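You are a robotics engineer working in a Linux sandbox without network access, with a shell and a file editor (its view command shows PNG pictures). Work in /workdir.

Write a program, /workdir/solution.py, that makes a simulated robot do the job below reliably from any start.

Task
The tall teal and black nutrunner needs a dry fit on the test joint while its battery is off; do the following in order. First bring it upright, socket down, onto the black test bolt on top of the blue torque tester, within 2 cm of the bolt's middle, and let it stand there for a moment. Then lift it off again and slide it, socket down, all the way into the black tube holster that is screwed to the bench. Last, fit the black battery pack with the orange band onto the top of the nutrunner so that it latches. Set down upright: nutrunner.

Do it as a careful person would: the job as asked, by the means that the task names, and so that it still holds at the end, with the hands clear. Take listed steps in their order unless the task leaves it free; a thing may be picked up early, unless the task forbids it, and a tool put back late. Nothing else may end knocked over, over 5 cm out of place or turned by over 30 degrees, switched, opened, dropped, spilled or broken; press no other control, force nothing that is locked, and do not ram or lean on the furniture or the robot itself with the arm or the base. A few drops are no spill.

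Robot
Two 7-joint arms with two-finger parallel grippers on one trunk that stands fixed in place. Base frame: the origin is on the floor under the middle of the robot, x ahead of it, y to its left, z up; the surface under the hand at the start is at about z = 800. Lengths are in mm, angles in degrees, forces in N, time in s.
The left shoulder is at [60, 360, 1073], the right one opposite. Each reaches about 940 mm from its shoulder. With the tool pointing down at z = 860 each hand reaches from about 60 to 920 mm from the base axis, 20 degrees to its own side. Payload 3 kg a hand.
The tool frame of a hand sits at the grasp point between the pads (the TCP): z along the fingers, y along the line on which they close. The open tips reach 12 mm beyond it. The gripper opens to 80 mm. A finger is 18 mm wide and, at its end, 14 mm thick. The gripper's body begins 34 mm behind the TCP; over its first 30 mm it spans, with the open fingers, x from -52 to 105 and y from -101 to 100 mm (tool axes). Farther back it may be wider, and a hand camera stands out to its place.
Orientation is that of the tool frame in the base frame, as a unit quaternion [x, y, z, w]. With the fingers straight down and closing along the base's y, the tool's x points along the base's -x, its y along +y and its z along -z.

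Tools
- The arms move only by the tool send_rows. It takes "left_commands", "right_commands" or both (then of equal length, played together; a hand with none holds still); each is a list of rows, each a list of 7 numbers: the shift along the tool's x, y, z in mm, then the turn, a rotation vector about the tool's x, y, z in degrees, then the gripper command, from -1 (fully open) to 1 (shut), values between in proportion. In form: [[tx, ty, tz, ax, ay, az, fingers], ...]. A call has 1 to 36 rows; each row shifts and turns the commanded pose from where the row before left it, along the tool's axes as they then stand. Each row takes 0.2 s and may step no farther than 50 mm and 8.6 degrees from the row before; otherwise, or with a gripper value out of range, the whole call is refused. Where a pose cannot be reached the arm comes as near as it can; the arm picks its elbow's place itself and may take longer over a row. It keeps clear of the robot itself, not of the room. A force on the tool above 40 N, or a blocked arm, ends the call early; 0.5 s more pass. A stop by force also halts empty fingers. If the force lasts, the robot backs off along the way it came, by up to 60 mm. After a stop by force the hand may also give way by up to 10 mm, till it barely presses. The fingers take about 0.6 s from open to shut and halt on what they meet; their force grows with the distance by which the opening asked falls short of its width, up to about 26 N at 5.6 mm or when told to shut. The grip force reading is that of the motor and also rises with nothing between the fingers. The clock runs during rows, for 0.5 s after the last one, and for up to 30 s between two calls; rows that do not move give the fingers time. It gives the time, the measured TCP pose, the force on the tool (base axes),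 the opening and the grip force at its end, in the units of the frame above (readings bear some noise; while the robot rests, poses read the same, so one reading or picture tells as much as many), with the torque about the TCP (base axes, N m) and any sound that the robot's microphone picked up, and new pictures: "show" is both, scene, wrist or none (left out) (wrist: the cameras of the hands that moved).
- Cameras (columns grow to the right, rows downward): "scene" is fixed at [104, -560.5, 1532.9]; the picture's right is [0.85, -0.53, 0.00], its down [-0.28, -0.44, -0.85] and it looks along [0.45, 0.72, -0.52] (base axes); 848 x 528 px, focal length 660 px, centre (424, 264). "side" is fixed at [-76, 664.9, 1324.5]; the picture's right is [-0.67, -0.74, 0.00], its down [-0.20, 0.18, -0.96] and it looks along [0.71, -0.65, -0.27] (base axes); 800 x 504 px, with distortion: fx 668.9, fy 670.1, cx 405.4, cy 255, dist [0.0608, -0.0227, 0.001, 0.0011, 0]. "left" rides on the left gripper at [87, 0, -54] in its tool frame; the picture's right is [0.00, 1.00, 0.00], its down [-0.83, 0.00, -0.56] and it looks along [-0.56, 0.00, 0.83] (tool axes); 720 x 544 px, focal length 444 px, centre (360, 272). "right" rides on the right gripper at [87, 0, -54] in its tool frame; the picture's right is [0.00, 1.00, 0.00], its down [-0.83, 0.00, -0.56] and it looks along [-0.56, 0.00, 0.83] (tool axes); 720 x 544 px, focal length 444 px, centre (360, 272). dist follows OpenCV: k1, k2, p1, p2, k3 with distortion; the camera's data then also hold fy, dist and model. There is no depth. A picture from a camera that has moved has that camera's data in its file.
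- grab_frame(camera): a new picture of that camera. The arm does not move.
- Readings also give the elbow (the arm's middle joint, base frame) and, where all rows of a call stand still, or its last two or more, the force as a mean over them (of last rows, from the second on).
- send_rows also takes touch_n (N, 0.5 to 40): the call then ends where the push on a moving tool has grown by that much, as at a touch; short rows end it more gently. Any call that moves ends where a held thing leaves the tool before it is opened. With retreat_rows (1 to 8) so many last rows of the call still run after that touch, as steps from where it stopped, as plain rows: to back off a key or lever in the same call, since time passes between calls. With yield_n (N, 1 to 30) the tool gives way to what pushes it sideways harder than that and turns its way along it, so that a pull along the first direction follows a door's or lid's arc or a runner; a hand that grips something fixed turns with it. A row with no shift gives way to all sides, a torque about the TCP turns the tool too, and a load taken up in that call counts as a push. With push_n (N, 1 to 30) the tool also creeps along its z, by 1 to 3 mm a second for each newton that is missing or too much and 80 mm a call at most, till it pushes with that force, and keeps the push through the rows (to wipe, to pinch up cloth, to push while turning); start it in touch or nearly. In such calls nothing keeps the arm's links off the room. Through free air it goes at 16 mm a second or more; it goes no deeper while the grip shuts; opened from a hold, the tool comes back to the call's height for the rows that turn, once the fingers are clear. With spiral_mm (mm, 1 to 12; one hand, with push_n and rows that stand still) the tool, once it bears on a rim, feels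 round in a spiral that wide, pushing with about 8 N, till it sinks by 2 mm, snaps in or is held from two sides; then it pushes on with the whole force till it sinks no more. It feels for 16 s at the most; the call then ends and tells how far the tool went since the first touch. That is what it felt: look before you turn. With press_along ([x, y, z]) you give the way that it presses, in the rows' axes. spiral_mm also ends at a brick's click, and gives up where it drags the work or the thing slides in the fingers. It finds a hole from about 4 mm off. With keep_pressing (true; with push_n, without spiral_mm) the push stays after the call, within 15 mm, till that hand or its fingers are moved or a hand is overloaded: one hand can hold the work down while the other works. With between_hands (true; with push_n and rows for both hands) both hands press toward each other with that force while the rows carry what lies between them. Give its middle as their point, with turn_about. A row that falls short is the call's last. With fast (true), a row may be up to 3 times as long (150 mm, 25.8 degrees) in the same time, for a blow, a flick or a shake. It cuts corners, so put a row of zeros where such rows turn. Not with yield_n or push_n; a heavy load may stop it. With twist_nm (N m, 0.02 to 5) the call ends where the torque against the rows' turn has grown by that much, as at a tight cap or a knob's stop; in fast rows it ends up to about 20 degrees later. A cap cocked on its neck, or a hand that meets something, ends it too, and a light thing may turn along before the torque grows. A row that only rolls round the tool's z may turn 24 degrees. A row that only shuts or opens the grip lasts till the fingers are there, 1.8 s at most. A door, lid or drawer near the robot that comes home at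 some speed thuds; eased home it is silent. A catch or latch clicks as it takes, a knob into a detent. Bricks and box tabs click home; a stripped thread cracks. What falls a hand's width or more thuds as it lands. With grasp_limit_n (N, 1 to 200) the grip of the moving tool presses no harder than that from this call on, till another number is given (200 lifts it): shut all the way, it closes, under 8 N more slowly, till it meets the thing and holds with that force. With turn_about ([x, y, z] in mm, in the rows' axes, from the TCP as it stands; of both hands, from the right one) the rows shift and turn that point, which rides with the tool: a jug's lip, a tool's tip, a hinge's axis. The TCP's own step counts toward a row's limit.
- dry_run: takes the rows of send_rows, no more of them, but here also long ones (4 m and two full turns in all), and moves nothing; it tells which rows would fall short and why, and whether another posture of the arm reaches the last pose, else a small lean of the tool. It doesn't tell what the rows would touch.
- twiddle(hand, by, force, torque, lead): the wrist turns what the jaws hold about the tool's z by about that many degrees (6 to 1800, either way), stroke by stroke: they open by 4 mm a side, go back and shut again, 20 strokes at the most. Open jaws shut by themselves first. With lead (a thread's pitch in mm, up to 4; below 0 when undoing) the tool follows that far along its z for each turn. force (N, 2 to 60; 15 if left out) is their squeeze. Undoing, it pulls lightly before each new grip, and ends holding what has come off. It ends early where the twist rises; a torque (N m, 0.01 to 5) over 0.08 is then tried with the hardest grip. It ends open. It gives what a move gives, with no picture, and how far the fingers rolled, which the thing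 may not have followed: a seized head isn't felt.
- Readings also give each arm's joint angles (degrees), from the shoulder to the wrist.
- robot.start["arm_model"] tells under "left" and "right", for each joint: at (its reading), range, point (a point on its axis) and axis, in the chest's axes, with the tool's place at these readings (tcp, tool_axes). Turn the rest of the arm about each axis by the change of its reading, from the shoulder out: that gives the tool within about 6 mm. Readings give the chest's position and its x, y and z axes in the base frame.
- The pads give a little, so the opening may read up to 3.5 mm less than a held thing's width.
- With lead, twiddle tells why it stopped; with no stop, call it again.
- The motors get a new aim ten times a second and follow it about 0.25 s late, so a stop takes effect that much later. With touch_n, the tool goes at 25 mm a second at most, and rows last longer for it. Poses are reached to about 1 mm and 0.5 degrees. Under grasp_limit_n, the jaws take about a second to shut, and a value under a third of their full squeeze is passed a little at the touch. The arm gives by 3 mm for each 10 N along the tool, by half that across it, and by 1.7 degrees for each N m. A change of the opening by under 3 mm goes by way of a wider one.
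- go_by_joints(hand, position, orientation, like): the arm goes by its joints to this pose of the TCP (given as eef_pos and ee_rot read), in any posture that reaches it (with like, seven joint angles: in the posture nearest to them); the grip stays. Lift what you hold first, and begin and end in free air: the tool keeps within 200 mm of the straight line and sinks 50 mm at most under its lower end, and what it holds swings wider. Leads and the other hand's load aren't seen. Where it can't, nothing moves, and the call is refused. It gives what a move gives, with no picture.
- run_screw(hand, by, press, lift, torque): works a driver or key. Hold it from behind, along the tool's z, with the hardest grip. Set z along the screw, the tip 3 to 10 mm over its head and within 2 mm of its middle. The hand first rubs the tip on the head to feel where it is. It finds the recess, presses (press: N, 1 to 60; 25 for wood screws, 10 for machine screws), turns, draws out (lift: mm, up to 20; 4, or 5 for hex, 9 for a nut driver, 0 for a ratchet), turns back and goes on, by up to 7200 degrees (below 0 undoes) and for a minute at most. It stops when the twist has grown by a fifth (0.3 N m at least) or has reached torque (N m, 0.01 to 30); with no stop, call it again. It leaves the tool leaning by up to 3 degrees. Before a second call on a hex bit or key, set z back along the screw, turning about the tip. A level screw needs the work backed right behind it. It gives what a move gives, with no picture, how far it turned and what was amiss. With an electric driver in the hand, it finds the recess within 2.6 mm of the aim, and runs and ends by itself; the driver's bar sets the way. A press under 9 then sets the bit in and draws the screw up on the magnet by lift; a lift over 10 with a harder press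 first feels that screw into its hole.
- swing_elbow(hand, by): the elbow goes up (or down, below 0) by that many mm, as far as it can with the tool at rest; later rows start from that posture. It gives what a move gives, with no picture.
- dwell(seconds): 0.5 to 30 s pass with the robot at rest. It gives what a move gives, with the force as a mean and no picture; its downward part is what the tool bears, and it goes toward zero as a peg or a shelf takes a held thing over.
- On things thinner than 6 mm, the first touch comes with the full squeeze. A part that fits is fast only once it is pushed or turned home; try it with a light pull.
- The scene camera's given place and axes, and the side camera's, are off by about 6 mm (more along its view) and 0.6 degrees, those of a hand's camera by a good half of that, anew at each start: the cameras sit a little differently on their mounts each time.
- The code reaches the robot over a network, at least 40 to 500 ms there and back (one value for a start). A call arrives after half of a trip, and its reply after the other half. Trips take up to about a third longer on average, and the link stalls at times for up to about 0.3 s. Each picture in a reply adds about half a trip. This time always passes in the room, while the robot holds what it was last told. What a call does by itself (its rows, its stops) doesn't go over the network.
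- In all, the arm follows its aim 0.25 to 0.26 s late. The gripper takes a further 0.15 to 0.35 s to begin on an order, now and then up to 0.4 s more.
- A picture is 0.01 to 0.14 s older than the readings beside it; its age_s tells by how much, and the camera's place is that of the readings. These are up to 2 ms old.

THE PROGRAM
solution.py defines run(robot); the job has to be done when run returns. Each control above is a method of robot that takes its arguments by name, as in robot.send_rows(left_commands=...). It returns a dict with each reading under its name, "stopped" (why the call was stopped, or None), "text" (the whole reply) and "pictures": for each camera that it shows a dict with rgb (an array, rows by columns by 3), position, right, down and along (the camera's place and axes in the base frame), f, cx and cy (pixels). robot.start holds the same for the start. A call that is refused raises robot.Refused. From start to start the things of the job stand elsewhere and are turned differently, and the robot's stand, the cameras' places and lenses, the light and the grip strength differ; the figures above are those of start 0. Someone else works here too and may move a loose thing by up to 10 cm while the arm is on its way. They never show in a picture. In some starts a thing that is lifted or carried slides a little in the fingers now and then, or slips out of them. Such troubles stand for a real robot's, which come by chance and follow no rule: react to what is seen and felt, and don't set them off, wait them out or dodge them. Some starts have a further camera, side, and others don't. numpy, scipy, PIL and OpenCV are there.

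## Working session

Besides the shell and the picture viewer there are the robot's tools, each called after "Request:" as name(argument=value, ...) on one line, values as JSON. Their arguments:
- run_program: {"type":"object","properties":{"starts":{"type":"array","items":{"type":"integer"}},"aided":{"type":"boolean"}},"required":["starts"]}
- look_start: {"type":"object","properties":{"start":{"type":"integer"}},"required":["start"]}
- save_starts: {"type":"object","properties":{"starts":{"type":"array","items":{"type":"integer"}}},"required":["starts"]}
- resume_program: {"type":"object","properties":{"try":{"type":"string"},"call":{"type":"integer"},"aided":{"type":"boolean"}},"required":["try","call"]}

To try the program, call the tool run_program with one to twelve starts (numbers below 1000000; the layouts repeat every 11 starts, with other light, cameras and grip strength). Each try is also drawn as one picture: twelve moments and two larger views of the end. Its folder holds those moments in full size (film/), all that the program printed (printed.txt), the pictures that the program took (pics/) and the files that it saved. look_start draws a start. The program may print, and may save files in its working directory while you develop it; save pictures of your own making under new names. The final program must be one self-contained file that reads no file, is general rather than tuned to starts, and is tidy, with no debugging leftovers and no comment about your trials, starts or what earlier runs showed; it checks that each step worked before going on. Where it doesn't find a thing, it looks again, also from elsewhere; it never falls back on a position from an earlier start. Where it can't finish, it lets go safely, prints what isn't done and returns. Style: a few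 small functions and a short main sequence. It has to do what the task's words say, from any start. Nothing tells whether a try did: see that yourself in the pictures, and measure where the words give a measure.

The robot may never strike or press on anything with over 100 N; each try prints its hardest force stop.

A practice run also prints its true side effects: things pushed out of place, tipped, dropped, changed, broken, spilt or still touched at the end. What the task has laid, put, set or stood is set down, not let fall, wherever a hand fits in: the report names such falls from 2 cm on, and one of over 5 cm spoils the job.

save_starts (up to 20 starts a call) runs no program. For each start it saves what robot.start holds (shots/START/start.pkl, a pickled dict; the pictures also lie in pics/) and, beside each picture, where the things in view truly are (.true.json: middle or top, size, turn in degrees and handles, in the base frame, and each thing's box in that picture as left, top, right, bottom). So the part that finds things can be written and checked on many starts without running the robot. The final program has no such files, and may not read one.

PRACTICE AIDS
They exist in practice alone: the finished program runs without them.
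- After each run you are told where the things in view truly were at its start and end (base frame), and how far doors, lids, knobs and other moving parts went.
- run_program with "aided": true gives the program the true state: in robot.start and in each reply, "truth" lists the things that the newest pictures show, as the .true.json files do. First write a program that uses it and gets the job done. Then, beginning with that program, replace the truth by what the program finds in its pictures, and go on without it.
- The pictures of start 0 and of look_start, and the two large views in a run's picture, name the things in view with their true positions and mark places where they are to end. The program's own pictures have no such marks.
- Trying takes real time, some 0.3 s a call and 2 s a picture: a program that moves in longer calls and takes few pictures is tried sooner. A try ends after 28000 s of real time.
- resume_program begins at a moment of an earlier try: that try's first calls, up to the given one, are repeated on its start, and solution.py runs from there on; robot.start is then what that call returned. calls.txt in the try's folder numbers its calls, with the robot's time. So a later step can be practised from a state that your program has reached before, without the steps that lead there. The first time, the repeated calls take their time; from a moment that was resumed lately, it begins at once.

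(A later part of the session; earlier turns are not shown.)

Request:
run_program(starts=[300,301,302,303,304,305,306,307,308,309,310])

```text
start 300: the program ran to its end; ended at 426 s after 176 calls; force stops 0; side effects: none; picture: runs/078_start300/film.png
truly, at the start (base frame, mm): cordless nutrunner middle [489.0, 30.0, 940.0], turned 113.0 degrees; torque tester middle [730.0, 75.0, 826.0], turned -90.0 degrees; tool holster top [770.0, 220.0, 812.0], turned -90.0 degrees; direction switch middle [483.0, 59.0, 1062.0], slid to 0.0 (shut 0.0, open 12.0); nutrunner trigger middle [464.0, 19.0, 1000.0], slid to -0.0 (shut 0.0, open 6.0); battery pack middle [530.0, -150.0, 826.0], turned -90.0 degrees
truly, at the end (base frame, mm): cordless nutrunner middle [770.0, 221.0, 955.0], turned -25.0 degrees; torque tester middle [730.0, 75.0, 826.0], turned -90.0 degrees; tool holster top [770.0, 220.0, 812.0], turned -90.0 degrees; battery pack middle [770.0, 224.0, 1121.0], turned -25.0 degrees; direction switch middle [794.0, 205.0, 1077.0], slid to 0.0 (shut 0.0, open 12.0); nutrunner trigger middle [781.0, 247.0, 1014.0], slid to -0.0 (shut 0.0, open 6.0); left nest clamp middle [755.0, -319.0, 882.0], turned to 0.0 degrees (shut 0.0, open 100.0); seat pan middle [779.0, -560.0, 843.0], turned -90.0 degrees; pallet switch middle [725.0, 405.0, 882.0], turned to 0.0 degrees (shut 0.0, open 90.0); alignment pin middle [695.0, -250.0, 827.0], turned -70.0 degrees; emergency stop button middle [820.0, 390.0, 898.0], slid to 0.0 (shut 0.0, open 8.0); test bolt middle [750.0, 75.0, 856.0], turned to 0.0 degrees (shut 0.0, open 790.0); alignment pin middle [695.0, -215.0, 827.0], turned -90.0 degrees; right nest clamp middle [755.0, -801.0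, 882.0], turned to 0.0 degrees (shut 0.0, open 100.0)
truly, parts that move: direction switch slides from 0 (shut) to 12 (open) mm: 0 at the start, 0 to 0.1 on the way, 0 at the end; nutrunner trigger slides from 0 (shut) to 6 (open) mm: -0 at the start, -0 to -0 on the way, -0 at the end; left nest clamp turns from 0 (shut) to 100 (open) degrees: 0 at the start, 0 to 0 on the way, 0 at the end; right nest clamp turns from 0 (shut) to 100 (open) degrees: 0 at the start, 0 to 0 on the way, 0 at the end; test bolt turns from 0 (shut) to 790 (open) degrees: 0 at the start, 0 to 0 on the way, 0 at the end; pallet switch turns from 0 (shut) to 90 (open) degrees: 0 at the start, 0 to 0 on the way, 0 at the end; emergency stop button slides from 0 (shut) to 8 (open) mm: 0 at the start, 0 to 0 on the way, 0 at the end; scanner trigger slides from 0 (shut) to 4 (open) mm: -0 at the start, -0 to -0 on the way, -0 at the end

start 301: the program ran to its end; ended at 374 s after 143 calls; force stops 0; side effects: none; picture: runs/078_start301/film.png
truly, at the start (base frame, mm): cordless nutrunner middle [399.0, 296.0, 940.0], turned -179.0 degrees; torque tester middle [680.0, 125.0, 826.0], turned -90.0 degrees; tool holster top [720.0, 270.0, 812.0], turned -90.0 degrees; direction switch middle [369.0, 301.0, 1062.0], slid to 0.0 (shut 0.0, open 12.0); nutrunner trigger middle [399.0, 269.0, 1000.0], slid to -0.0 (shut 0.0, open 6.0); pallet switch middle [675.0, 455.0, 882.0], turned to 0.0 degrees (shut 0.0, open 90.0); slide switch middle [675.0, 545.0, 882.0], turned to 0.0 degrees (shut 0.0, open 90.0); clamp switch middle [675.0, 635.0, 882.0], turned to 0.0 degrees (shut 0.0, open 90.0)
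truly, at the end (base frame, mm): cordless nutrunner middle [721.0, 271.0, 954.0], turned -20.0 degrees; torque tester middle [680.0, 125.0, 826.0], turned -90.0 degrees; tool holster top [720.0, 270.0, 812.0], turned -90.0 degrees; battery pack middle [722.0, 273.0, 1120.0], turned -19.0 degrees; direction switch middle [748.0, 257.0, 1076.0], slid to 0.0 (shut 0.0, open 12.0); nutrunner trigger middle [731.0, 297.0, 1013.0], slid to -0.0 (shut 0.0, open 6.0); seat pan middle [729.0, -510.0, 843.0], turned -90.0 degrees; left nest clamp middle [705.0, -270.0, 882.0], turned to 0.0 degrees (shut 0.0, open 100.0); right nest clamp middle [705.0, -751.0, 882.0], turned to 0.0 degrees (shut 0.0, open 100.0); pallet switch middle [675.0, 455.0, 882.0], turned to 0.0 degrees (shut 0.0, open 90.0); emergency stop button middle [770.0, 440.0, 898.0], slid to 0.0 (shut 0.0, open 8.0); test bolt middle [700.0, 125.0, 856.0], turned to -0.0 degrees (shut 0.0, open 790.0)
truly, parts that move: direction switch slides from 0 (shut) to 12 (open) mm: 0 at the start, 0 to 0 on the way, 0 at the end; nutrunner trigger slides from 0 (shut) to 6 (open) mm: -0 at the start, -0 to -0 on the way, -0 at the end; pallet switch turns from 0 (shut) to 90 (open) degrees: 0 at the start, 0 to 0 on the way, 0 at the end; slide switch turns from 0 (shut) to 90 (open) degrees: 0 at the start, 0 to 0 on the way, 0 at the end; clamp switch turns from 0 (shut) to 90 (open) degrees: 0 at the start, 0 to 0 on the way, 0 at the end; left nest clamp turns from 0 (shut) to 100 (open) degrees: 0 at the start, 0 to 0 on the way, 0 at the end; right nest clamp turns from 0 (shut) to 100 (open) degrees: 0 at the start, 0 to 0 on the way, 0 at the end; test bolt turns from 0 (shut) to 790 (open) degrees: 0 at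 the start, 0 to 0 on the way, -0 at the end

start 302: the program ran to its end; ended at 512 s after 199 calls; force stops 0; side effects: none; picture: runs/078_start302/film.png
truly, at the start (base frame, mm): cordless nutrunner middle [582.0, 83.0, 940.0], turned 170.0 degrees; torque tester middle [730.0, 125.0, 826.0], turned -90.0 degrees; tool holster top [770.0, 270.0, 812.0], turned -90.0 degrees; direction switch middle [554.0, 94.0, 1062.0], slid to 0.0 (shut 0.0, open 12.0); nutrunner trigger middle [577.0, 56.0, 1000.0], slid to -0.0 (shut 0.0, open 6.0)
truly, at the end (base frame, mm): cordless nutrunner middle [770.0, 271.0, 953.0], turned -22.0 degrees; torque tester middle [730.0, 125.0, 826.0], turned -90.0 degrees; tool holster top [770.0, 270.0, 812.0], turned -90.0 degrees; battery pack middle [771.0, 271.0, 1119.0], turned -21.0 degrees; direction switch middle [796.0, 255.0, 1075.0], slid to 0.2 (shut 0.0, open 12.0); nutrunner trigger middle [781.0, 296.0, 1013.0], slid to -0.0 (shut 0.0, open 6.0); seat pan middle [779.0, -510.0, 843.0], turned -90.0 degrees; left nest clamp middle [755.0, -269.0, 882.0], turned to 0.0 degrees (shut 0.0, open 100.0); pallet switch middle [725.0, 455.0, 882.0], turned to 0.0 degrees (shut 0.0, open 90.0); right nest clamp middle [755.0, -751.0, 882.0], turned to 0.0 degrees (shut 0.0, open 100.0); emergency stop button middle [820.0, 440.0, 898.0], slid to 0.0 (shut 0.0, open 8.0); test bolt middle [750.0, 125.0, 856.0], turned to 0.7 degrees (shut 0.0, open 790.0); alignment pin middle [695.0, -200.0, 827.0], turned -70.0 degrees
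truly, parts that move: direction switch slides from 0 (shut) to 12 (open) mm: 0 at the start, 0 to 0.2 on the way, 0.2 at the end; nutrunner trigger slides from 0 (shut) to 6 (open) mm: -0 at the start, -0 to -0 on the way, -0 at the end; left nest clamp turns from 0 (shut) to 100 (open) degrees: 0 at the start, 0 to 0 on the way, 0 at the end; right nest clamp turns from 0 (shut) to 100 (open) degrees: 0 at the start, 0 to 0 on the way, 0 at the end; test bolt turns from 0 (shut) to 790 (open) degrees: 0 at the start, 0 to 0.7 on the way, 0.7 at the end; pallet switch turns from 0 (shut) to 90 (open) degrees: 0 at the start, 0 to 0 on the way, 0 at the end; emergency stop button slides from 0 (shut) to 8 (open) mm: 0 at the start, 0 to 0 on the way, 0 at the end; scanner trigger slides from 0 (shut) to 4 (open) mm: -0 at the start, -0 to -0 on the way, -0 at the end
Trouble: the battery slipped out of the left hand.

start 303: the program ran to its end; ended at 392 s after 172 calls; force stops 0; side effects: none; picture: runs/078_start303/film.png
truly, at the start (base frame, mm): cordless nutrunner middle [490.0, -26.0, 940.0], turned 139.0 degrees; torque tester middle [680.0, 25.0, 826.0], turned -90.0 degrees; tool holster top [720.0, 170.0, 812.0], turned -90.0 degrees; direction switch middle [471.0, -2.0, 1062.0], slid to 0.0 (shut 0.0, open 12.0); nutrunner trigger middle [472.0, -47.0, 1000.0], slid to -0.0 (shut 0.0, open 6.0); pallet switch middle [675.0, 355.0, 882.0], turned to 0.0 degrees (shut 0.0, open 90.0); emergency stop button middle [770.0, 340.0, 898.0], slid to 0.0 (shut 0.0, open 8.0); slide switch middle [675.0, 445.0, 882.0], turned to 0.0 degrees (shut 0.0, open 90.0); battery pack middle [480.0, -200.0, 826.0], turned -90.0 degrees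; left nest clamp middle [705.0, -370.0, 882.0], turned to 0.0 degrees (shut 0.0, open 100.0); flange bolt middle [645.0, -185.0, 826.0], turned -44.0 degrees; reset button middle [765.0, 445.0, 876.0], slid to -0.0 (shut 0.0, open 4.0); flange bolt middle [645.0, -140.0, 826.0], turned -67.0 degrees; flange bolt middle [680.0, -185.0, 826.0], turned 25.0 degrees; alignment pin middle [645.0, -265.0, 827.0], turned -90.0 degrees; flange bolt middle [680.0, -140.0, 826.0], turned 2.0 degrees
truly, at the end (base frame, mm): cordless nutrunner middle [722.0, 170.0, 956.0], turned -26.0 degrees; torque tester middle [680.0, 25.0, 826.0], turned -90.0 degrees; tool holster top [720.0, 170.0, 812.0], turned -90.0 degrees; battery pack middle [724.0, 170.0, 1122.0], turned -27.0 degrees; direction switch middle [747.0, 152.0, 1078.0], slid to 0.1 (shut 0.0, open 12.0); nutrunner trigger middle [734.0, 194.0, 1016.0], slid to -0.0 (shut 0.0, open 6.0); left nest clamp middle [705.0, -370.0, 882.0], turned to 0.0 degrees (shut 0.0, open 100.0); seat pan middle [729.0, -610.0, 843.0], turned -90.0 degrees; alignment pin middle [645.0, -300.0, 827.0], turned -70.0 degrees; alignment pin middle [645.0, -265.0, 827.0], turned -90.0 degrees; pallet switch middle [675.0, 355.0, 882.0], turned to 0.0 degrees (shut 0.0, open 90.0); emergency stop button middle [770.0, 340.0, 898.0], slid to 0.0 (shut 0.0, open 8.0); test bolt middle [700.0, 25.0, 856.0], turned to 0.0 degrees (shut 0.0, open 790.0); flange bolt middle [645.0, -185.0, 826.0], turned -44.0 degrees; flange bolt middle [680.0, -185.0, 826.0], turned 25.0 degrees
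truly, parts that move: direction switch slides from 0 (shut) to 12 (open) mm: 0 at the start, 0 to 0.1 on the way, 0.1 at the end; nutrunner trigger slides from 0 (shut) to 6 (open) mm: -0 at the start, -0 to -0 on the way, -0 at the end; pallet switch turns from 0 (shut) to 90 (open) degrees: 0 at the start, 0 to 0 on the way, 0 at the end; emergency stop button slides from 0 (shut) to 8 (open) mm: 0 at the start, 0 to 0 on the way, 0 at the end; slide switch turns from 0 (shut) to 90 (open) degrees: 0 at the start, 0 to 0 on the way, 0 at the end; left nest clamp turns from 0 (shut) to 100 (open) degrees: 0 at the start, 0 to 0 on the way, 0 at the end; reset button slides from 0 (shut) to 4 (open) mm: -0 at the start, -0 to -0 on the way, -0 at the end; clamp switch turns from 0 (shut) to 90 (open) degrees: 0 at the start, 0 to 0 on the way, 0 at the end

start 304: the program ran to its end; ended at 482 s after 174 calls; force stops 0; side effects: none; picture: runs/078_start304/film.png
truly, at the start (base frame, mm): cordless nutrunner middle [444.0, 192.0, 940.0], turned -100.0 degrees; torque tester middle [680.0, 75.0, 826.0], turned -90.0 degrees; tool holster top [720.0, 220.0, 812.0], turned -90.0 degrees; direction switch middle [433.0, 164.0, 1062.0], slid to 0.0 (shut 0.0, open 12.0); nutrunner trigger middle [471.0, 187.0, 1000.0], slid to -0.0 (shut 0.0, open 6.0); left nest clamp middle [705.0, -320.0, 882.0], turned to 0.0 degrees (shut 0.0, open 100.0); flange bolt middle [645.0, -135.0, 826.0], turned -44.0 degrees; flange bolt middle [680.0, -135.0, 826.0], turned 25.0 degrees; flange bolt middle [645.0, -90.0, 826.0], turned -67.0 degrees; flange bolt middle [680.0, -90.0, 826.0], turned 2.0 degrees; pallet switch middle [675.0, 405.0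, 882.0], turned to 0.0 degrees (shut 0.0, open 90.0); flange bolt middle [645.0, -45.0, 826.0], turned -90.0 degrees; alignment pin middle [645.0, -215.0, 827.0], turned -90.0 degrees; flange bolt middle [715.0, -90.0, 826.0], turned 71.0 degrees; flange bolt middle [680.0, -45.0, 826.0], turned -21.0 degrees; battery pack middle [480.0, -150.0, 826.0], turned -90.0 degrees
truly, at the end (base frame, mm): cordless nutrunner middle [720.0, 221.0, 955.0], turned -24.0 degrees; torque tester middle [680.0, 75.0, 826.0], turned -90.0 degrees; tool holster top [720.0, 220.0, 812.0], turned -90.0 degrees; battery pack middle [720.0, 223.0, 1121.0], turned -24.0 degrees; direction switch middle [744.0, 205.0, 1078.0], slid to 0.0 (shut 0.0, open 12.0); nutrunner trigger middle [731.0, 247.0, 1015.0], slid to -0.0 (shut 0.0, open 6.0); left nest clamp middle [705.0, -320.0, 882.0], turned to 0.0 degrees (shut 0.0, open 100.0); seat pan middle [729.0, -560.0, 843.0], turned -90.0 degrees; alignment pin middle [645.0, -250.0, 827.0], turned -70.0 degrees; pallet switch middle [675.0, 405.0, 882.0], turned to 0.0 degrees (shut 0.0, open 90.0); alignment pin middle [645.0, -215.0, 827.0], turned -90.0 degrees; emergency stop button middle [770.0, 390.0, 898.0], slid to 0.0 (shut 0.0, open 8.0); test bolt middle [700.0, 75.0, 856.0], turned to 0.0 degrees (shut 0.0, open 790.0); right nest clamp middle [705.0, -801.0, 882.0], turned to 0.0 degrees (shut 0.0, open 100.0)
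truly, parts that move: direction switch slides from 0 (shut) to 12 (open) mm: 0 at the start, 0 to 0 on the way, 0 at the end; nutrunner trigger slides from 0 (shut) to 6 (open) mm: -0 at the start, -0 to -0 on the way, -0 at the end; left nest clamp turns from 0 (shut) to 100 (open) degrees: 0 at the start, 0 to 0 on the way, 0 at the end; pallet switch turns from 0 (shut) to 90 (open) degrees: 0 at the start, 0 to 0 on the way, 0 at the end; right nest clamp turns from 0 (shut) to 100 (open) degrees: 0 at the start, 0 to 0 on the way, 0 at the end; test bolt turns from 0 (shut) to 790 (open) degrees: 0 at the start, 0 to 0 on the way, 0 at the end; emergency stop button slides from 0 (shut) to 8 (open) mm: 0 at the start, 0 to 0 on the way, 0 at the end; scanner trigger slides from 0 (shut) to 4 (open) mm: -0 at the start, -0 to -0 on the way, -0 at the end
Trouble: the battery slipped out of the left hand.

start 305: the program ran to its end; ended at 597 s after 253 calls; force stops 1, the hardest at 40 N; side effects: none; picture: runs/078_start305/film.png
truly, at the start (base frame, mm): cordless nutrunner middle [450.0, -23.0, 940.0], turned 119.0 degrees; torque tester middle [680.0, 75.0, 826.0], turned -90.0 degrees; tool holster top [720.0, 220.0, 812.0], turned -90.0 degrees; direction switch middle [441.0, 6.0, 1062.0], slid to 0.0 (shut 0.0, open 12.0); left nest clamp middle [705.0, -319.0, 882.0], turned to 0.0 degrees (shut 0.0, open 100.0); nutrunner trigger middle [426.0, -36.0, 1000.0], slid to -0.0 (shut 0.0, open 6.0); pallet switch middle [675.0, 405.0, 882.0], turned to 0.0 degrees (shut 0.0, open 90.0); alignment pin middle [645.0, -250.0, 827.0], turned -70.0 degrees; alignment pin middle [645.0, -215.0, 827.0], turned -90.0 degrees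; flange bolt middle [645.0, -135.0, 826.0], turned -44.0 degrees; flange bolt middle [680.0, -135.0, 826.0], turned 25.0 degrees; emergency stop button middle [770.0, 390.0, 898.0], slid to 0.0 (shut 0.0, open 8.0); slide switch middle [675.0, 495.0, 882.0], turned to 0.0 degrees (shut 0.0, open 90.0); flange bolt middle [645.0, -90.0, 826.0], turned -67.0 degrees; flange bolt middle [680.0, -90.0, 826.0], turned 2.0 degrees; battery pack middle [480.0, -150.0, 826.0], turned -90.0 degrees
truly, at the end (base frame, mm): cordless nutrunner middle [720.0, 221.0, 955.0], turned -24.0 degrees; torque tester middle [680.0, 75.0, 826.0], turned -90.0 degrees; tool holster top [720.0, 220.0, 812.0], turned -90.0 degrees; battery pack middle [720.0, 224.0, 1121.0], turned -24.0 degrees; direction switch middle [744.0, 206.0, 1077.0], slid to 0.0 (shut 0.0, open 12.0); nutrunner trigger middle [731.0, 247.0, 1015.0], slid to -0.0 (shut 0.0, open 6.0); left nest clamp middle [705.0, -319.0, 882.0], turned to 0.0 degrees (shut 0.0, open 100.0); seat pan middle [729.0, -560.0, 843.0], turned -90.0 degrees; alignment pin middle [645.0, -250.0, 827.0], turned -70.0 degrees; pallet switch middle [675.0, 405.0, 882.0], turned to 0.0 degrees (shut 0.0, open 90.0); alignment pin middle [645.0, -215.0, 827.0], turned -90.0 degrees; emergency stop button middle [770.0, 390.0, 898.0], slid to 0.0 (shut 0.0, open 8.0); test bolt middle [700.0, 75.0, 856.0], turned to 0.0 degrees (shut 0.0, open 790.0); right nest clamp middle [705.0, -801.0, 882.0], turned to 0.0 degrees (shut 0.0, open 100.0); slide switch middle [675.0, 495.0, 882.0], turned to 0.0 degrees (shut 0.0, open 90.0)
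truly, parts that move: direction switch slides from 0 (shut) to 12 (open) mm: 0 at the start, 0 to 0 on the way, 0 at the end; left nest clamp turns from 0 (shut) to 100 (open) degrees: 0 at the start, 0 to 0 on the way, 0 at the end; nutrunner trigger slides from 0 (shut) to 6 (open) mm: -0 at the start, -0 to -0 on the way, -0 at the end; pallet switch turns from 0 (shut) to 90 (open) degrees: 0 at the start, 0 to 0 on the way, 0 at the end; emergency stop button slides from 0 (shut) to 8 (open) mm: 0 at the start, 0 to 0 on the way, 0 at the end; slide switch turns from 0 (shut) to 90 (open) degrees: 0 at the start, 0 to 0 on the way, 0 at the end; right nest clamp turns from 0 (shut) to 100 (open) degrees: 0 at the start, 0 to 0 on the way, 0 at the end; test bolt turns from 0 (shut) to 790 (open) degrees: 0 at the start, 0 to 0 on the way, 0 at the end
Trouble: the nutrunner slipped out of the left hand.
Trouble: a move fell short (stopped in row 8 (right hand): the force on the tool passed its limit at 40 N (the readings are from after the stop); the commanded pose is now the measured one).

start 306: the program ran to its end; ended at 364 s after 148 calls; force stops 0; side effects: none; picture: runs/078_start306/film.png
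truly, at the start (base frame, mm): cordless nutrunner middle [543.0, 344.0, 940.0], turned -151.0 degrees; torque tester middle [730.0, 125.0, 826.0], turned -90.0 degrees; tool holster top [770.0, 270.0, 812.0], turned -90.0 degrees; direction switch middle [514.0, 335.0, 1062.0], slid to 0.0 (shut 0.0, open 12.0); nutrunner trigger middle [556.0, 320.0, 1000.0], slid to -0.0 (shut 0.0, open 6.0); battery pack middle [530.0, -100.0, 826.0], turned -90.0 degrees; pallet switch middle [725.0, 455.0, 882.0], turned to 0.0 degrees (shut 0.0, open 90.0); slide switch middle [725.0, 545.0, 882.0], turned to 0.0 degrees (shut 0.0, open 90.0); flange bolt middle [695.0, -40.0, 826.0], turned -67.0 degrees; flange bolt middle [695.0, 5.0, 826.0], turned -90.0 degrees; flange bolt middle [695.0, -85.0, 826.0], turned -44.0 degrees
truly, at the end (base frame, mm): cordless nutrunner middle [770.0, 271.0, 955.0], turned -23.0 degrees; torque tester middle [730.0, 125.0, 826.0], turned -90.0 degrees; tool holster top [770.0, 270.0, 812.0], turned -90.0 degrees; battery pack middle [770.0, 273.0, 1121.0], turned -23.0 degrees; direction switch middle [795.0, 256.0, 1077.0], slid to 0.1 (shut 0.0, open 12.0); nutrunner trigger middle [781.0, 297.0, 1014.0], slid to -0.0 (shut 0.0, open 6.0); seat pan middle [779.0, -510.0, 843.0], turned -90.0 degrees; left nest clamp middle [755.0, -270.0, 882.0], turned to 0.0 degrees (shut 0.0, open 100.0); pallet switch middle [725.0, 455.0, 882.0], turned to 0.0 degrees (shut 0.0, open 90.0); right nest clamp middle [755.0, -751.0, 882.0], turned to 0.0 degrees (shut 0.0, open 100.0); emergency stop button middle [820.0, 440.0, 898.0], slid to 0.0 (shut 0.0, open 8.0); test bolt middle [750.0, 125.0, 856.0], turned to -0.0 degrees (shut 0.0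, open 790.0); alignment pin middle [695.0, -200.0, 827.0], turned -70.0 degrees
truly, parts that move: direction switch slides from 0 (shut) to 12 (open) mm: 0 at the start, 0 to 0.2 on the way, 0.1 at the end; nutrunner trigger slides from 0 (shut) to 6 (open) mm: -0 at the start, -0 to -0 on the way, -0 at the end; pallet switch turns from 0 (shut) to 90 (open) degrees: 0 at the start, 0 to 0 on the way, 0 at the end; slide switch turns from 0 (shut) to 90 (open) degrees: 0 at the start, 0 to 0 on the way, 0 at the end; left nest clamp turns from 0 (shut) to 100 (open) degrees: 0 at the start, 0 to 0 on the way, 0 at the end; right nest clamp turns from 0 (shut) to 100 (open) degrees: 0 at the start, 0 to 0 on the way, 0 at the end; test bolt turns from 0 (shut) to 790 (open) degrees: 0 at the start, 0 to 0 on the way, -0 at the end; emergency stop button slides from 0 (shut) to 8 (open) mm: 0 at the start, 0 to 0 on the way, 0 at the end

start 307: the program ran to its end; ended at 451 s after 168 calls; force stops 0; side effects: none; picture: runs/078_start307/film.png
truly, at the start (base frame, mm): cordless nutrunner middle [586.0, 94.0, 940.0], turned -107.0 degrees; torque tester middle [680.0, 75.0, 826.0], turned -90.0 degrees; tool holster top [720.0, 220.0, 812.0], turned -90.0 degrees; direction switch middle [572.0, 68.0, 1062.0], slid to 0.0 (shut 0.0, open 12.0); nutrunner trigger middle [612.0, 86.0, 1000.0], slid to -0.0 (shut 0.0, open 6.0); left nest clamp middle [705.0, -319.0, 882.0], turned to 0.0 degrees (shut 0.0, open 100.0); battery pack middle [480.0, -150.0, 826.0], turned -90.0 degrees; flange bolt middle [645.0, -135.0, 826.0], turned -44.0 degrees
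truly, at the end (base frame, mm): cordless nutrunner middle [721.0, 219.0, 953.0], turned -23.0 degrees; torque tester middle [680.0, 75.0, 826.0], turned -90.0 degrees; tool holster top [720.0, 220.0, 812.0], turned -90.0 degrees; battery pack middle [724.0, 219.0, 1119.0], turned -23.0 degrees; direction switch middle [748.0, 202.0, 1074.0], slid to 0.1 (shut 0.0, open 12.0); nutrunner trigger middle [733.0, 244.0, 1013.0], slid to -0.0 (shut 0.0, open 6.0); left nest clamp middle [705.0, -319.0, 882.0], turned to 0.0 degrees (shut 0.0, open 100.0); seat pan middle [729.0, -560.0, 843.0], turned -90.0 degrees; alignment pin middle [645.0, -250.0, 827.0], turned -70.0 degrees; pallet switch middle [675.0, 405.0, 882.0], turned to 0.0 degrees (shut 0.0, open 90.0); alignment pin middle [645.0, -215.0, 827.0], turned -90.0 degrees; test bolt middle [700.0, 75.0, 856.0], turned to 0.0 degrees (shut 0.0, open 790.0); emergency stop button middle [770.0, 390.0, 898.0], slid to 0.0 (shut 0.0, open 8.0); right nest clamp middle [705.0, -801.0, 882.0], turned to 0.0 degrees (shut 0.0, open 100.0)
truly, parts that move: direction switch slides from 0 (shut) to 12 (open) mm: 0 at the start, 0 to 0.1 on the way, 0.1 at the end; nutrunner trigger slides from 0 (shut) to 6 (open) mm: -0 at the start, -0 to -0 on the way, -0 at the end; left nest clamp turns from 0 (shut) to 100 (open) degrees: 0 at the start, 0 to 0 on the way, 0 at the end; right nest clamp turns from 0 (shut) to 100 (open) degrees: 0 at the start, 0 to 0 on the way, 0 at the end; test bolt turns from 0 (shut) to 790 (open) degrees: 0 at the start, 0 to 0 on the way, 0 at the end; pallet switch turns from 0 (shut) to 90 (open) degrees: 0 at the start, 0 to 0 on the way, 0 at the end; emergency stop button slides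 from 0 (shut) to 8 (open) mm: 0 at the start, 0 to 0 on the way, 0 at the end; scanner trigger slides from 0 (shut) to 4 (open) mm: -0 at the start, -0 to -0 on the way, -0 at the end
Trouble: the battery slipped out of the left hand.

start 308: the program ran to its end; ended at 372 s after 145 calls; force stops 0; side effects: none; picture: runs/078_start308/film.png
truly, at the start (base frame, mm): cordless nutrunner middle [418.0, 140.0, 940.0], turned -103.0 degrees; torque tester middle [680.0, 75.0, 826.0], turned -90.0 degrees; tool holster top [720.0, 220.0, 812.0], turned -90.0 degrees; direction switch middle [405.0, 113.0, 1062.0], slid to 0.0 (shut 0.0, open 12.0); nutrunner trigger middle [444.0, 134.0, 1000.0], slid to -0.0 (shut 0.0, open 6.0); pallet switch middle [675.0, 405.0, 882.0], turned to 0.0 degrees (shut 0.0, open 90.0); battery pack middle [480.0, -150.0, 826.0], turned -90.0 degrees; slide switch middle [675.0, 495.0, 882.0], turned to 0.0 degrees (shut 0.0, open 90.0); flange bolt middle [645.0, -135.0, 826.0], turned -44.0 degrees; emergency stop button middle [770.0, 390.0, 898.0], slid to 0.0 (shut 0.0, open 8.0); flange bolt middle [645.0, -90.0, 826.0], turned -67.0 degrees
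truly, at the end (base frame, mm): cordless nutrunner middle [721.0, 221.0, 954.0], turned -23.0 degrees; torque tester middle [680.0, 75.0, 826.0], turned -90.0 degrees; tool holster top [720.0, 220.0, 812.0], turned -90.0 degrees; battery pack middle [722.0, 223.0, 1120.0], turned -23.0 degrees; direction switch middle [747.0, 206.0, 1076.0], slid to 0.1 (shut 0.0, open 12.0); nutrunner trigger middle [732.0, 247.0, 1014.0], slid to -0.0 (shut 0.0, open 6.0); left nest clamp middle [705.0, -319.0, 882.0], turned to 0.0 degrees (shut 0.0, open 100.0); seat pan middle [729.0, -560.0, 843.0], turned -90.0 degrees; alignment pin middle [645.0, -250.0, 827.0], turned -70.0 degrees; pallet switch middle [675.0, 405.0, 882.0], turned to 0.0 degrees (shut 0.0, open 90.0); alignment pin middle [645.0, -215.0, 827.0], turned -90.0 degrees; emergency stop button middle [770.0, 390.0, 898.0], slid to 0.0 (shut 0.0, open 8.0); test bolt middle [700.0, 75.0, 856.0], turned to 0.0 degrees (shut 0.0, open 790.0); right nest clamp middle [705.0, -801.0, 882.0], turned to 0.0 degrees (shut 0.0, open 100.0)
truly, parts that move: direction switch slides from 0 (shut) to 12 (open) mm: 0 at the start, 0 to 0.1 on the way, 0.1 at the end; nutrunner trigger slides from 0 (shut) to 6 (open) mm: -0 at the start, -0 to -0 on the way, -0 at the end; pallet switch turns from 0 (shut) to 90 (open) degrees: 0 at the start, 0 to 0 on the way, 0 at the end; slide switch turns from 0 (shut) to 90 (open) degrees: 0 at the start, 0 to 0 on the way, 0 at the end; emergency stop button slides from 0 (shut) to 8 (open) mm: 0 at the start, 0 to 0 on the way, 0 at the end; left nest clamp turns from 0 (shut) to 100 (open) degrees: 0 at the start, 0 to 0 on the way, 0 at the end; right nest clamp turns from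 0 (shut) to 100 (open) degrees: 0 at the start, 0 to 0 on the way, 0 at the end; test bolt turns from 0 (shut) to 790 (open) degrees: 0 at the start, 0 to 0 on the way, 0 at the end

start 309: the program ran to its end; ended at 354 s after 147 calls; force stops 0; side effects: none; picture: runs/078_start309/film.png
truly, at the start (base frame, mm): cordless nutrunner middle [606.0, 155.0, 940.0], turned -34.0 degrees; torque tester middle [680.0, 125.0, 826.0], turned -90.0 degrees; tool holster top [720.0, 270.0, 812.0], turned -90.0 degrees; direction switch middle [627.0, 134.0, 1062.0], slid to 0.0 (shut 0.0, open 12.0); nutrunner trigger middle [621.0, 177.0, 1000.0], slid to -0.0 (shut 0.0, open 6.0); left nest clamp middle [705.0, -270.0, 882.0], turned to 0.0 degrees (shut 0.0, open 100.0); flange bolt middle [645.0, -85.0, 826.0], turned -44.0 degrees; flange bolt middle [680.0, -85.0, 826.0], turned 25.0 degrees; flange bolt middle [645.0, -40.0, 826.0], turned -67.0 degrees; alignment pin middle [645.0, -165.0, 827.0], turned -90.0 degrees; flange bolt middle [680.0, -40.0, 826.0], turned 2.0 degrees; alignment pin middle [645.0, -200.0, 827.0], turned -70.0 degrees; battery pack middle [480.0, -100.0, 826.0], turned -90.0 degrees; flange bolt middle [645.0, 5.0, 826.0], turned -90.0 degrees; flange bolt middle [715.0, -40.0, 826.0], turned 71.0 degrees; flange bolt middle [680.0, 5.0, 826.0], turned -21.0 degrees
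truly, at the end (base frame, mm): cordless nutrunner middle [720.0, 271.0, 955.0], turned -22.0 degrees; torque tester middle [680.0, 125.0, 826.0], turned -90.0 degrees; tool holster top [720.0, 270.0, 812.0], turned -90.0 degrees; battery pack middle [721.0, 273.0, 1120.0], turned -22.0 degrees; direction switch middle [746.0, 256.0, 1077.0], slid to 0.0 (shut 0.0, open 12.0); nutrunner trigger middle [731.0, 297.0, 1014.0], slid to -0.0 (shut 0.0, open 6.0); seat pan middle [729.0, -510.0, 843.0], turned -90.0 degrees; left nest clamp middle [705.0, -270.0, 882.0], turned to 0.0 degrees (shut 0.0, open 100.0); right nest clamp middle [705.0, -751.0, 882.0], turned to 0.0 degrees (shut 0.0, open 100.0); pallet switch middle [675.0, 455.0, 882.0], turned to 0.0 degrees (shut 0.0, open 90.0); emergency stop button middle [770.0, 440.0, 898.0], slid to 0.0 (shut 0.0, open 8.0); test bolt middle [700.0, 125.0, 856.0], turned to 0.0 degrees (shut 0.0, open 790.0); alignment pin middle [645.0, -200.0, 827.0], turned -70.0 degrees
truly, parts that move: direction switch slides from 0 (shut) to 12 (open) mm: 0 at the start, 0 to 0.1 on the way, 0 at the end; nutrunner trigger slides from 0 (shut) to 6 (open) mm: -0 at the start, -0 to -0 on the way, -0 at the end; left nest clamp turns from 0 (shut) to 100 (open) degrees: 0 at the start, 0 to 0 on the way, 0 at the end; right nest clamp turns from 0 (shut) to 100 (open) degrees: 0 at the start, 0 to 0 on the way, 0 at the end; test bolt turns from 0 (shut) to 790 (open) degrees: 0 at the start, 0 to 0 on the way, 0 at the end; pallet switch turns from 0 (shut) to 90 (open) degrees: 0 at the start, 0 to 0 on the way, 0 at the end; emergency stop button slides from 0 (shut) to 8 (open) mm: 0 at the start, 0 to 0 on the way, 0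 at the end; scanner trigger slides from 0 (shut) to 4 (open) mm: -0 at the start, -0 to -0 on the way, -0 at the end

start 310: the program ran to its end; ended at 448 s after 179 calls; force stops 0; side effects: none; picture: runs/078_start310/film.png
truly, at the start (base frame, mm): cordless nutrunner middle [357.0, 190.0, 940.0], turned 133.0 degrees; torque tester middle [630.0, 75.0, 826.0], turned -90.0 degrees; tool holster top [670.0, 220.0, 812.0], turned -90.0 degrees; nutrunner trigger middle [337.0, 172.0, 1000.0], slid to -0.0 (shut 0.0, open 6.0); pallet switch middle [625.0, 405.0, 882.0], turned to 0.0 degrees (shut 0.0, open 90.0); slide switch middle [625.0, 495.0, 882.0], turned to 0.0 degrees (shut 0.0, open 90.0); emergency stop button middle [720.0, 390.0, 898.0], slid to 0.0 (shut 0.0, open 8.0)
truly, at the end (base frame, mm): cordless nutrunner middle [670.0, 221.0, 955.0], turned -22.0 degrees; torque tester middle [630.0, 75.0, 826.0], turned -90.0 degrees; tool holster top [670.0, 220.0, 812.0], turned -90.0 degrees; battery pack middle [671.0, 223.0, 1121.0], turned -21.0 degrees; direction switch middle [696.0, 206.0, 1077.0], slid to 0.2 (shut 0.0, open 12.0); nutrunner trigger middle [681.0, 247.0, 1014.0], slid to -0.0 (shut 0.0, open 6.0); left nest clamp middle [655.0, -320.0, 882.0], turned to 0.0 degrees (shut 0.0, open 100.0); seat pan middle [679.0, -560.0, 843.0], turned -90.0 degrees; pallet switch middle [625.0, 405.0, 882.0], turned to 0.0 degrees (shut 0.0, open 90.0); alignment pin middle [595.0, -215.0, 827.0], turned -90.0 degrees; emergency stop button middle [720.0, 390.0, 898.0], slid to 0.0 (shut 0.0, open 8.0); test bolt middle [650.0, 75.0, 856.0], turned to -0.0 degrees (shut 0.0, open 790.0)
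truly, parts that move: nutrunner trigger slides from 0 (shut) to 6 (open) mm: -0 at the start, -0 to -0 on the way, -0 at the end; pallet switch turns from 0 (shut) to 90 (open) degrees: 0 at the start, 0 to 0 on the way, 0 at the end; slide switch turns from 0 (shut) to 90 (open) degrees: 0 at the start, 0 to 0 on the way, 0 at the end; emergency stop button slides from 0 (shut) to 8 (open) mm: 0 at the start, 0 to 0 on the way, 0 at the end; left nest clamp turns from 0 (shut) to 100 (open) degrees: 0 at the start, 0 to 0 on the way, 0 at the end; direction switch slides from 0 (shut) to 12 (open) mm: 0 at the start, 0 to 0.2 on the way, 0.2 at the end; test bolt turns from 0 (shut) to 790 (open) degrees: 0 at the start, 0 to 0 on the way, -0 at the end; scanner trigger slides from 0 (shut) to 4 (open) mm: -0 at the start, -0 to -0 on the way, -0 at the end
Trouble: the battery slipped out of the left hand.
```

```bash
cd /workdir; python dev/boltcheck.py 078
```

```text
300 113 dwell at 197.3 support 0.84 foot-bolt [-3.7 -0.6  2.6] tilt 0.3
301 078 dwell at 145.7 support 0.85 foot-bolt [-0.3 -1.9 -1.4] tilt 0.5
302 116 dwell at 204.3 support 0.83 foot-bolt [-1.4  0.3  0. ] tilt 0.2
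303 111 dwell at 185.8 support 0.87 foot-bolt [-0.  -1.9 -6.1] tilt 0.1
304 079 dwell at 154.4 support 0.86 foot-bolt [-2.4 -2.1  4.4] tilt 0.2
305 085 dwell at 151.6 support 0.81 foot-bolt [2.3 2.6 1. ] tilt 0.2
306 078 dwell at 144.7 support 0.86 foot-bolt [-3.5 -0.7 -0.2] tilt 0.3
307 085 dwell at 161.5 support 0.85 foot-bolt [ 0.4  2.5 -5.7] tilt 0.2
308 079 dwell at 141.7 support 0.84 foot-bolt [2.7 1.1 4. ] tilt 0.3
309 078 dwell at 138.1 support 0.87 foot-bolt [ 1.5 -1.5 -4.5] tilt 0.5
310 080 dwell at 146.9 support 0.75 foot-bolt [1.1 1.2 2.8] tilt 0.1
```

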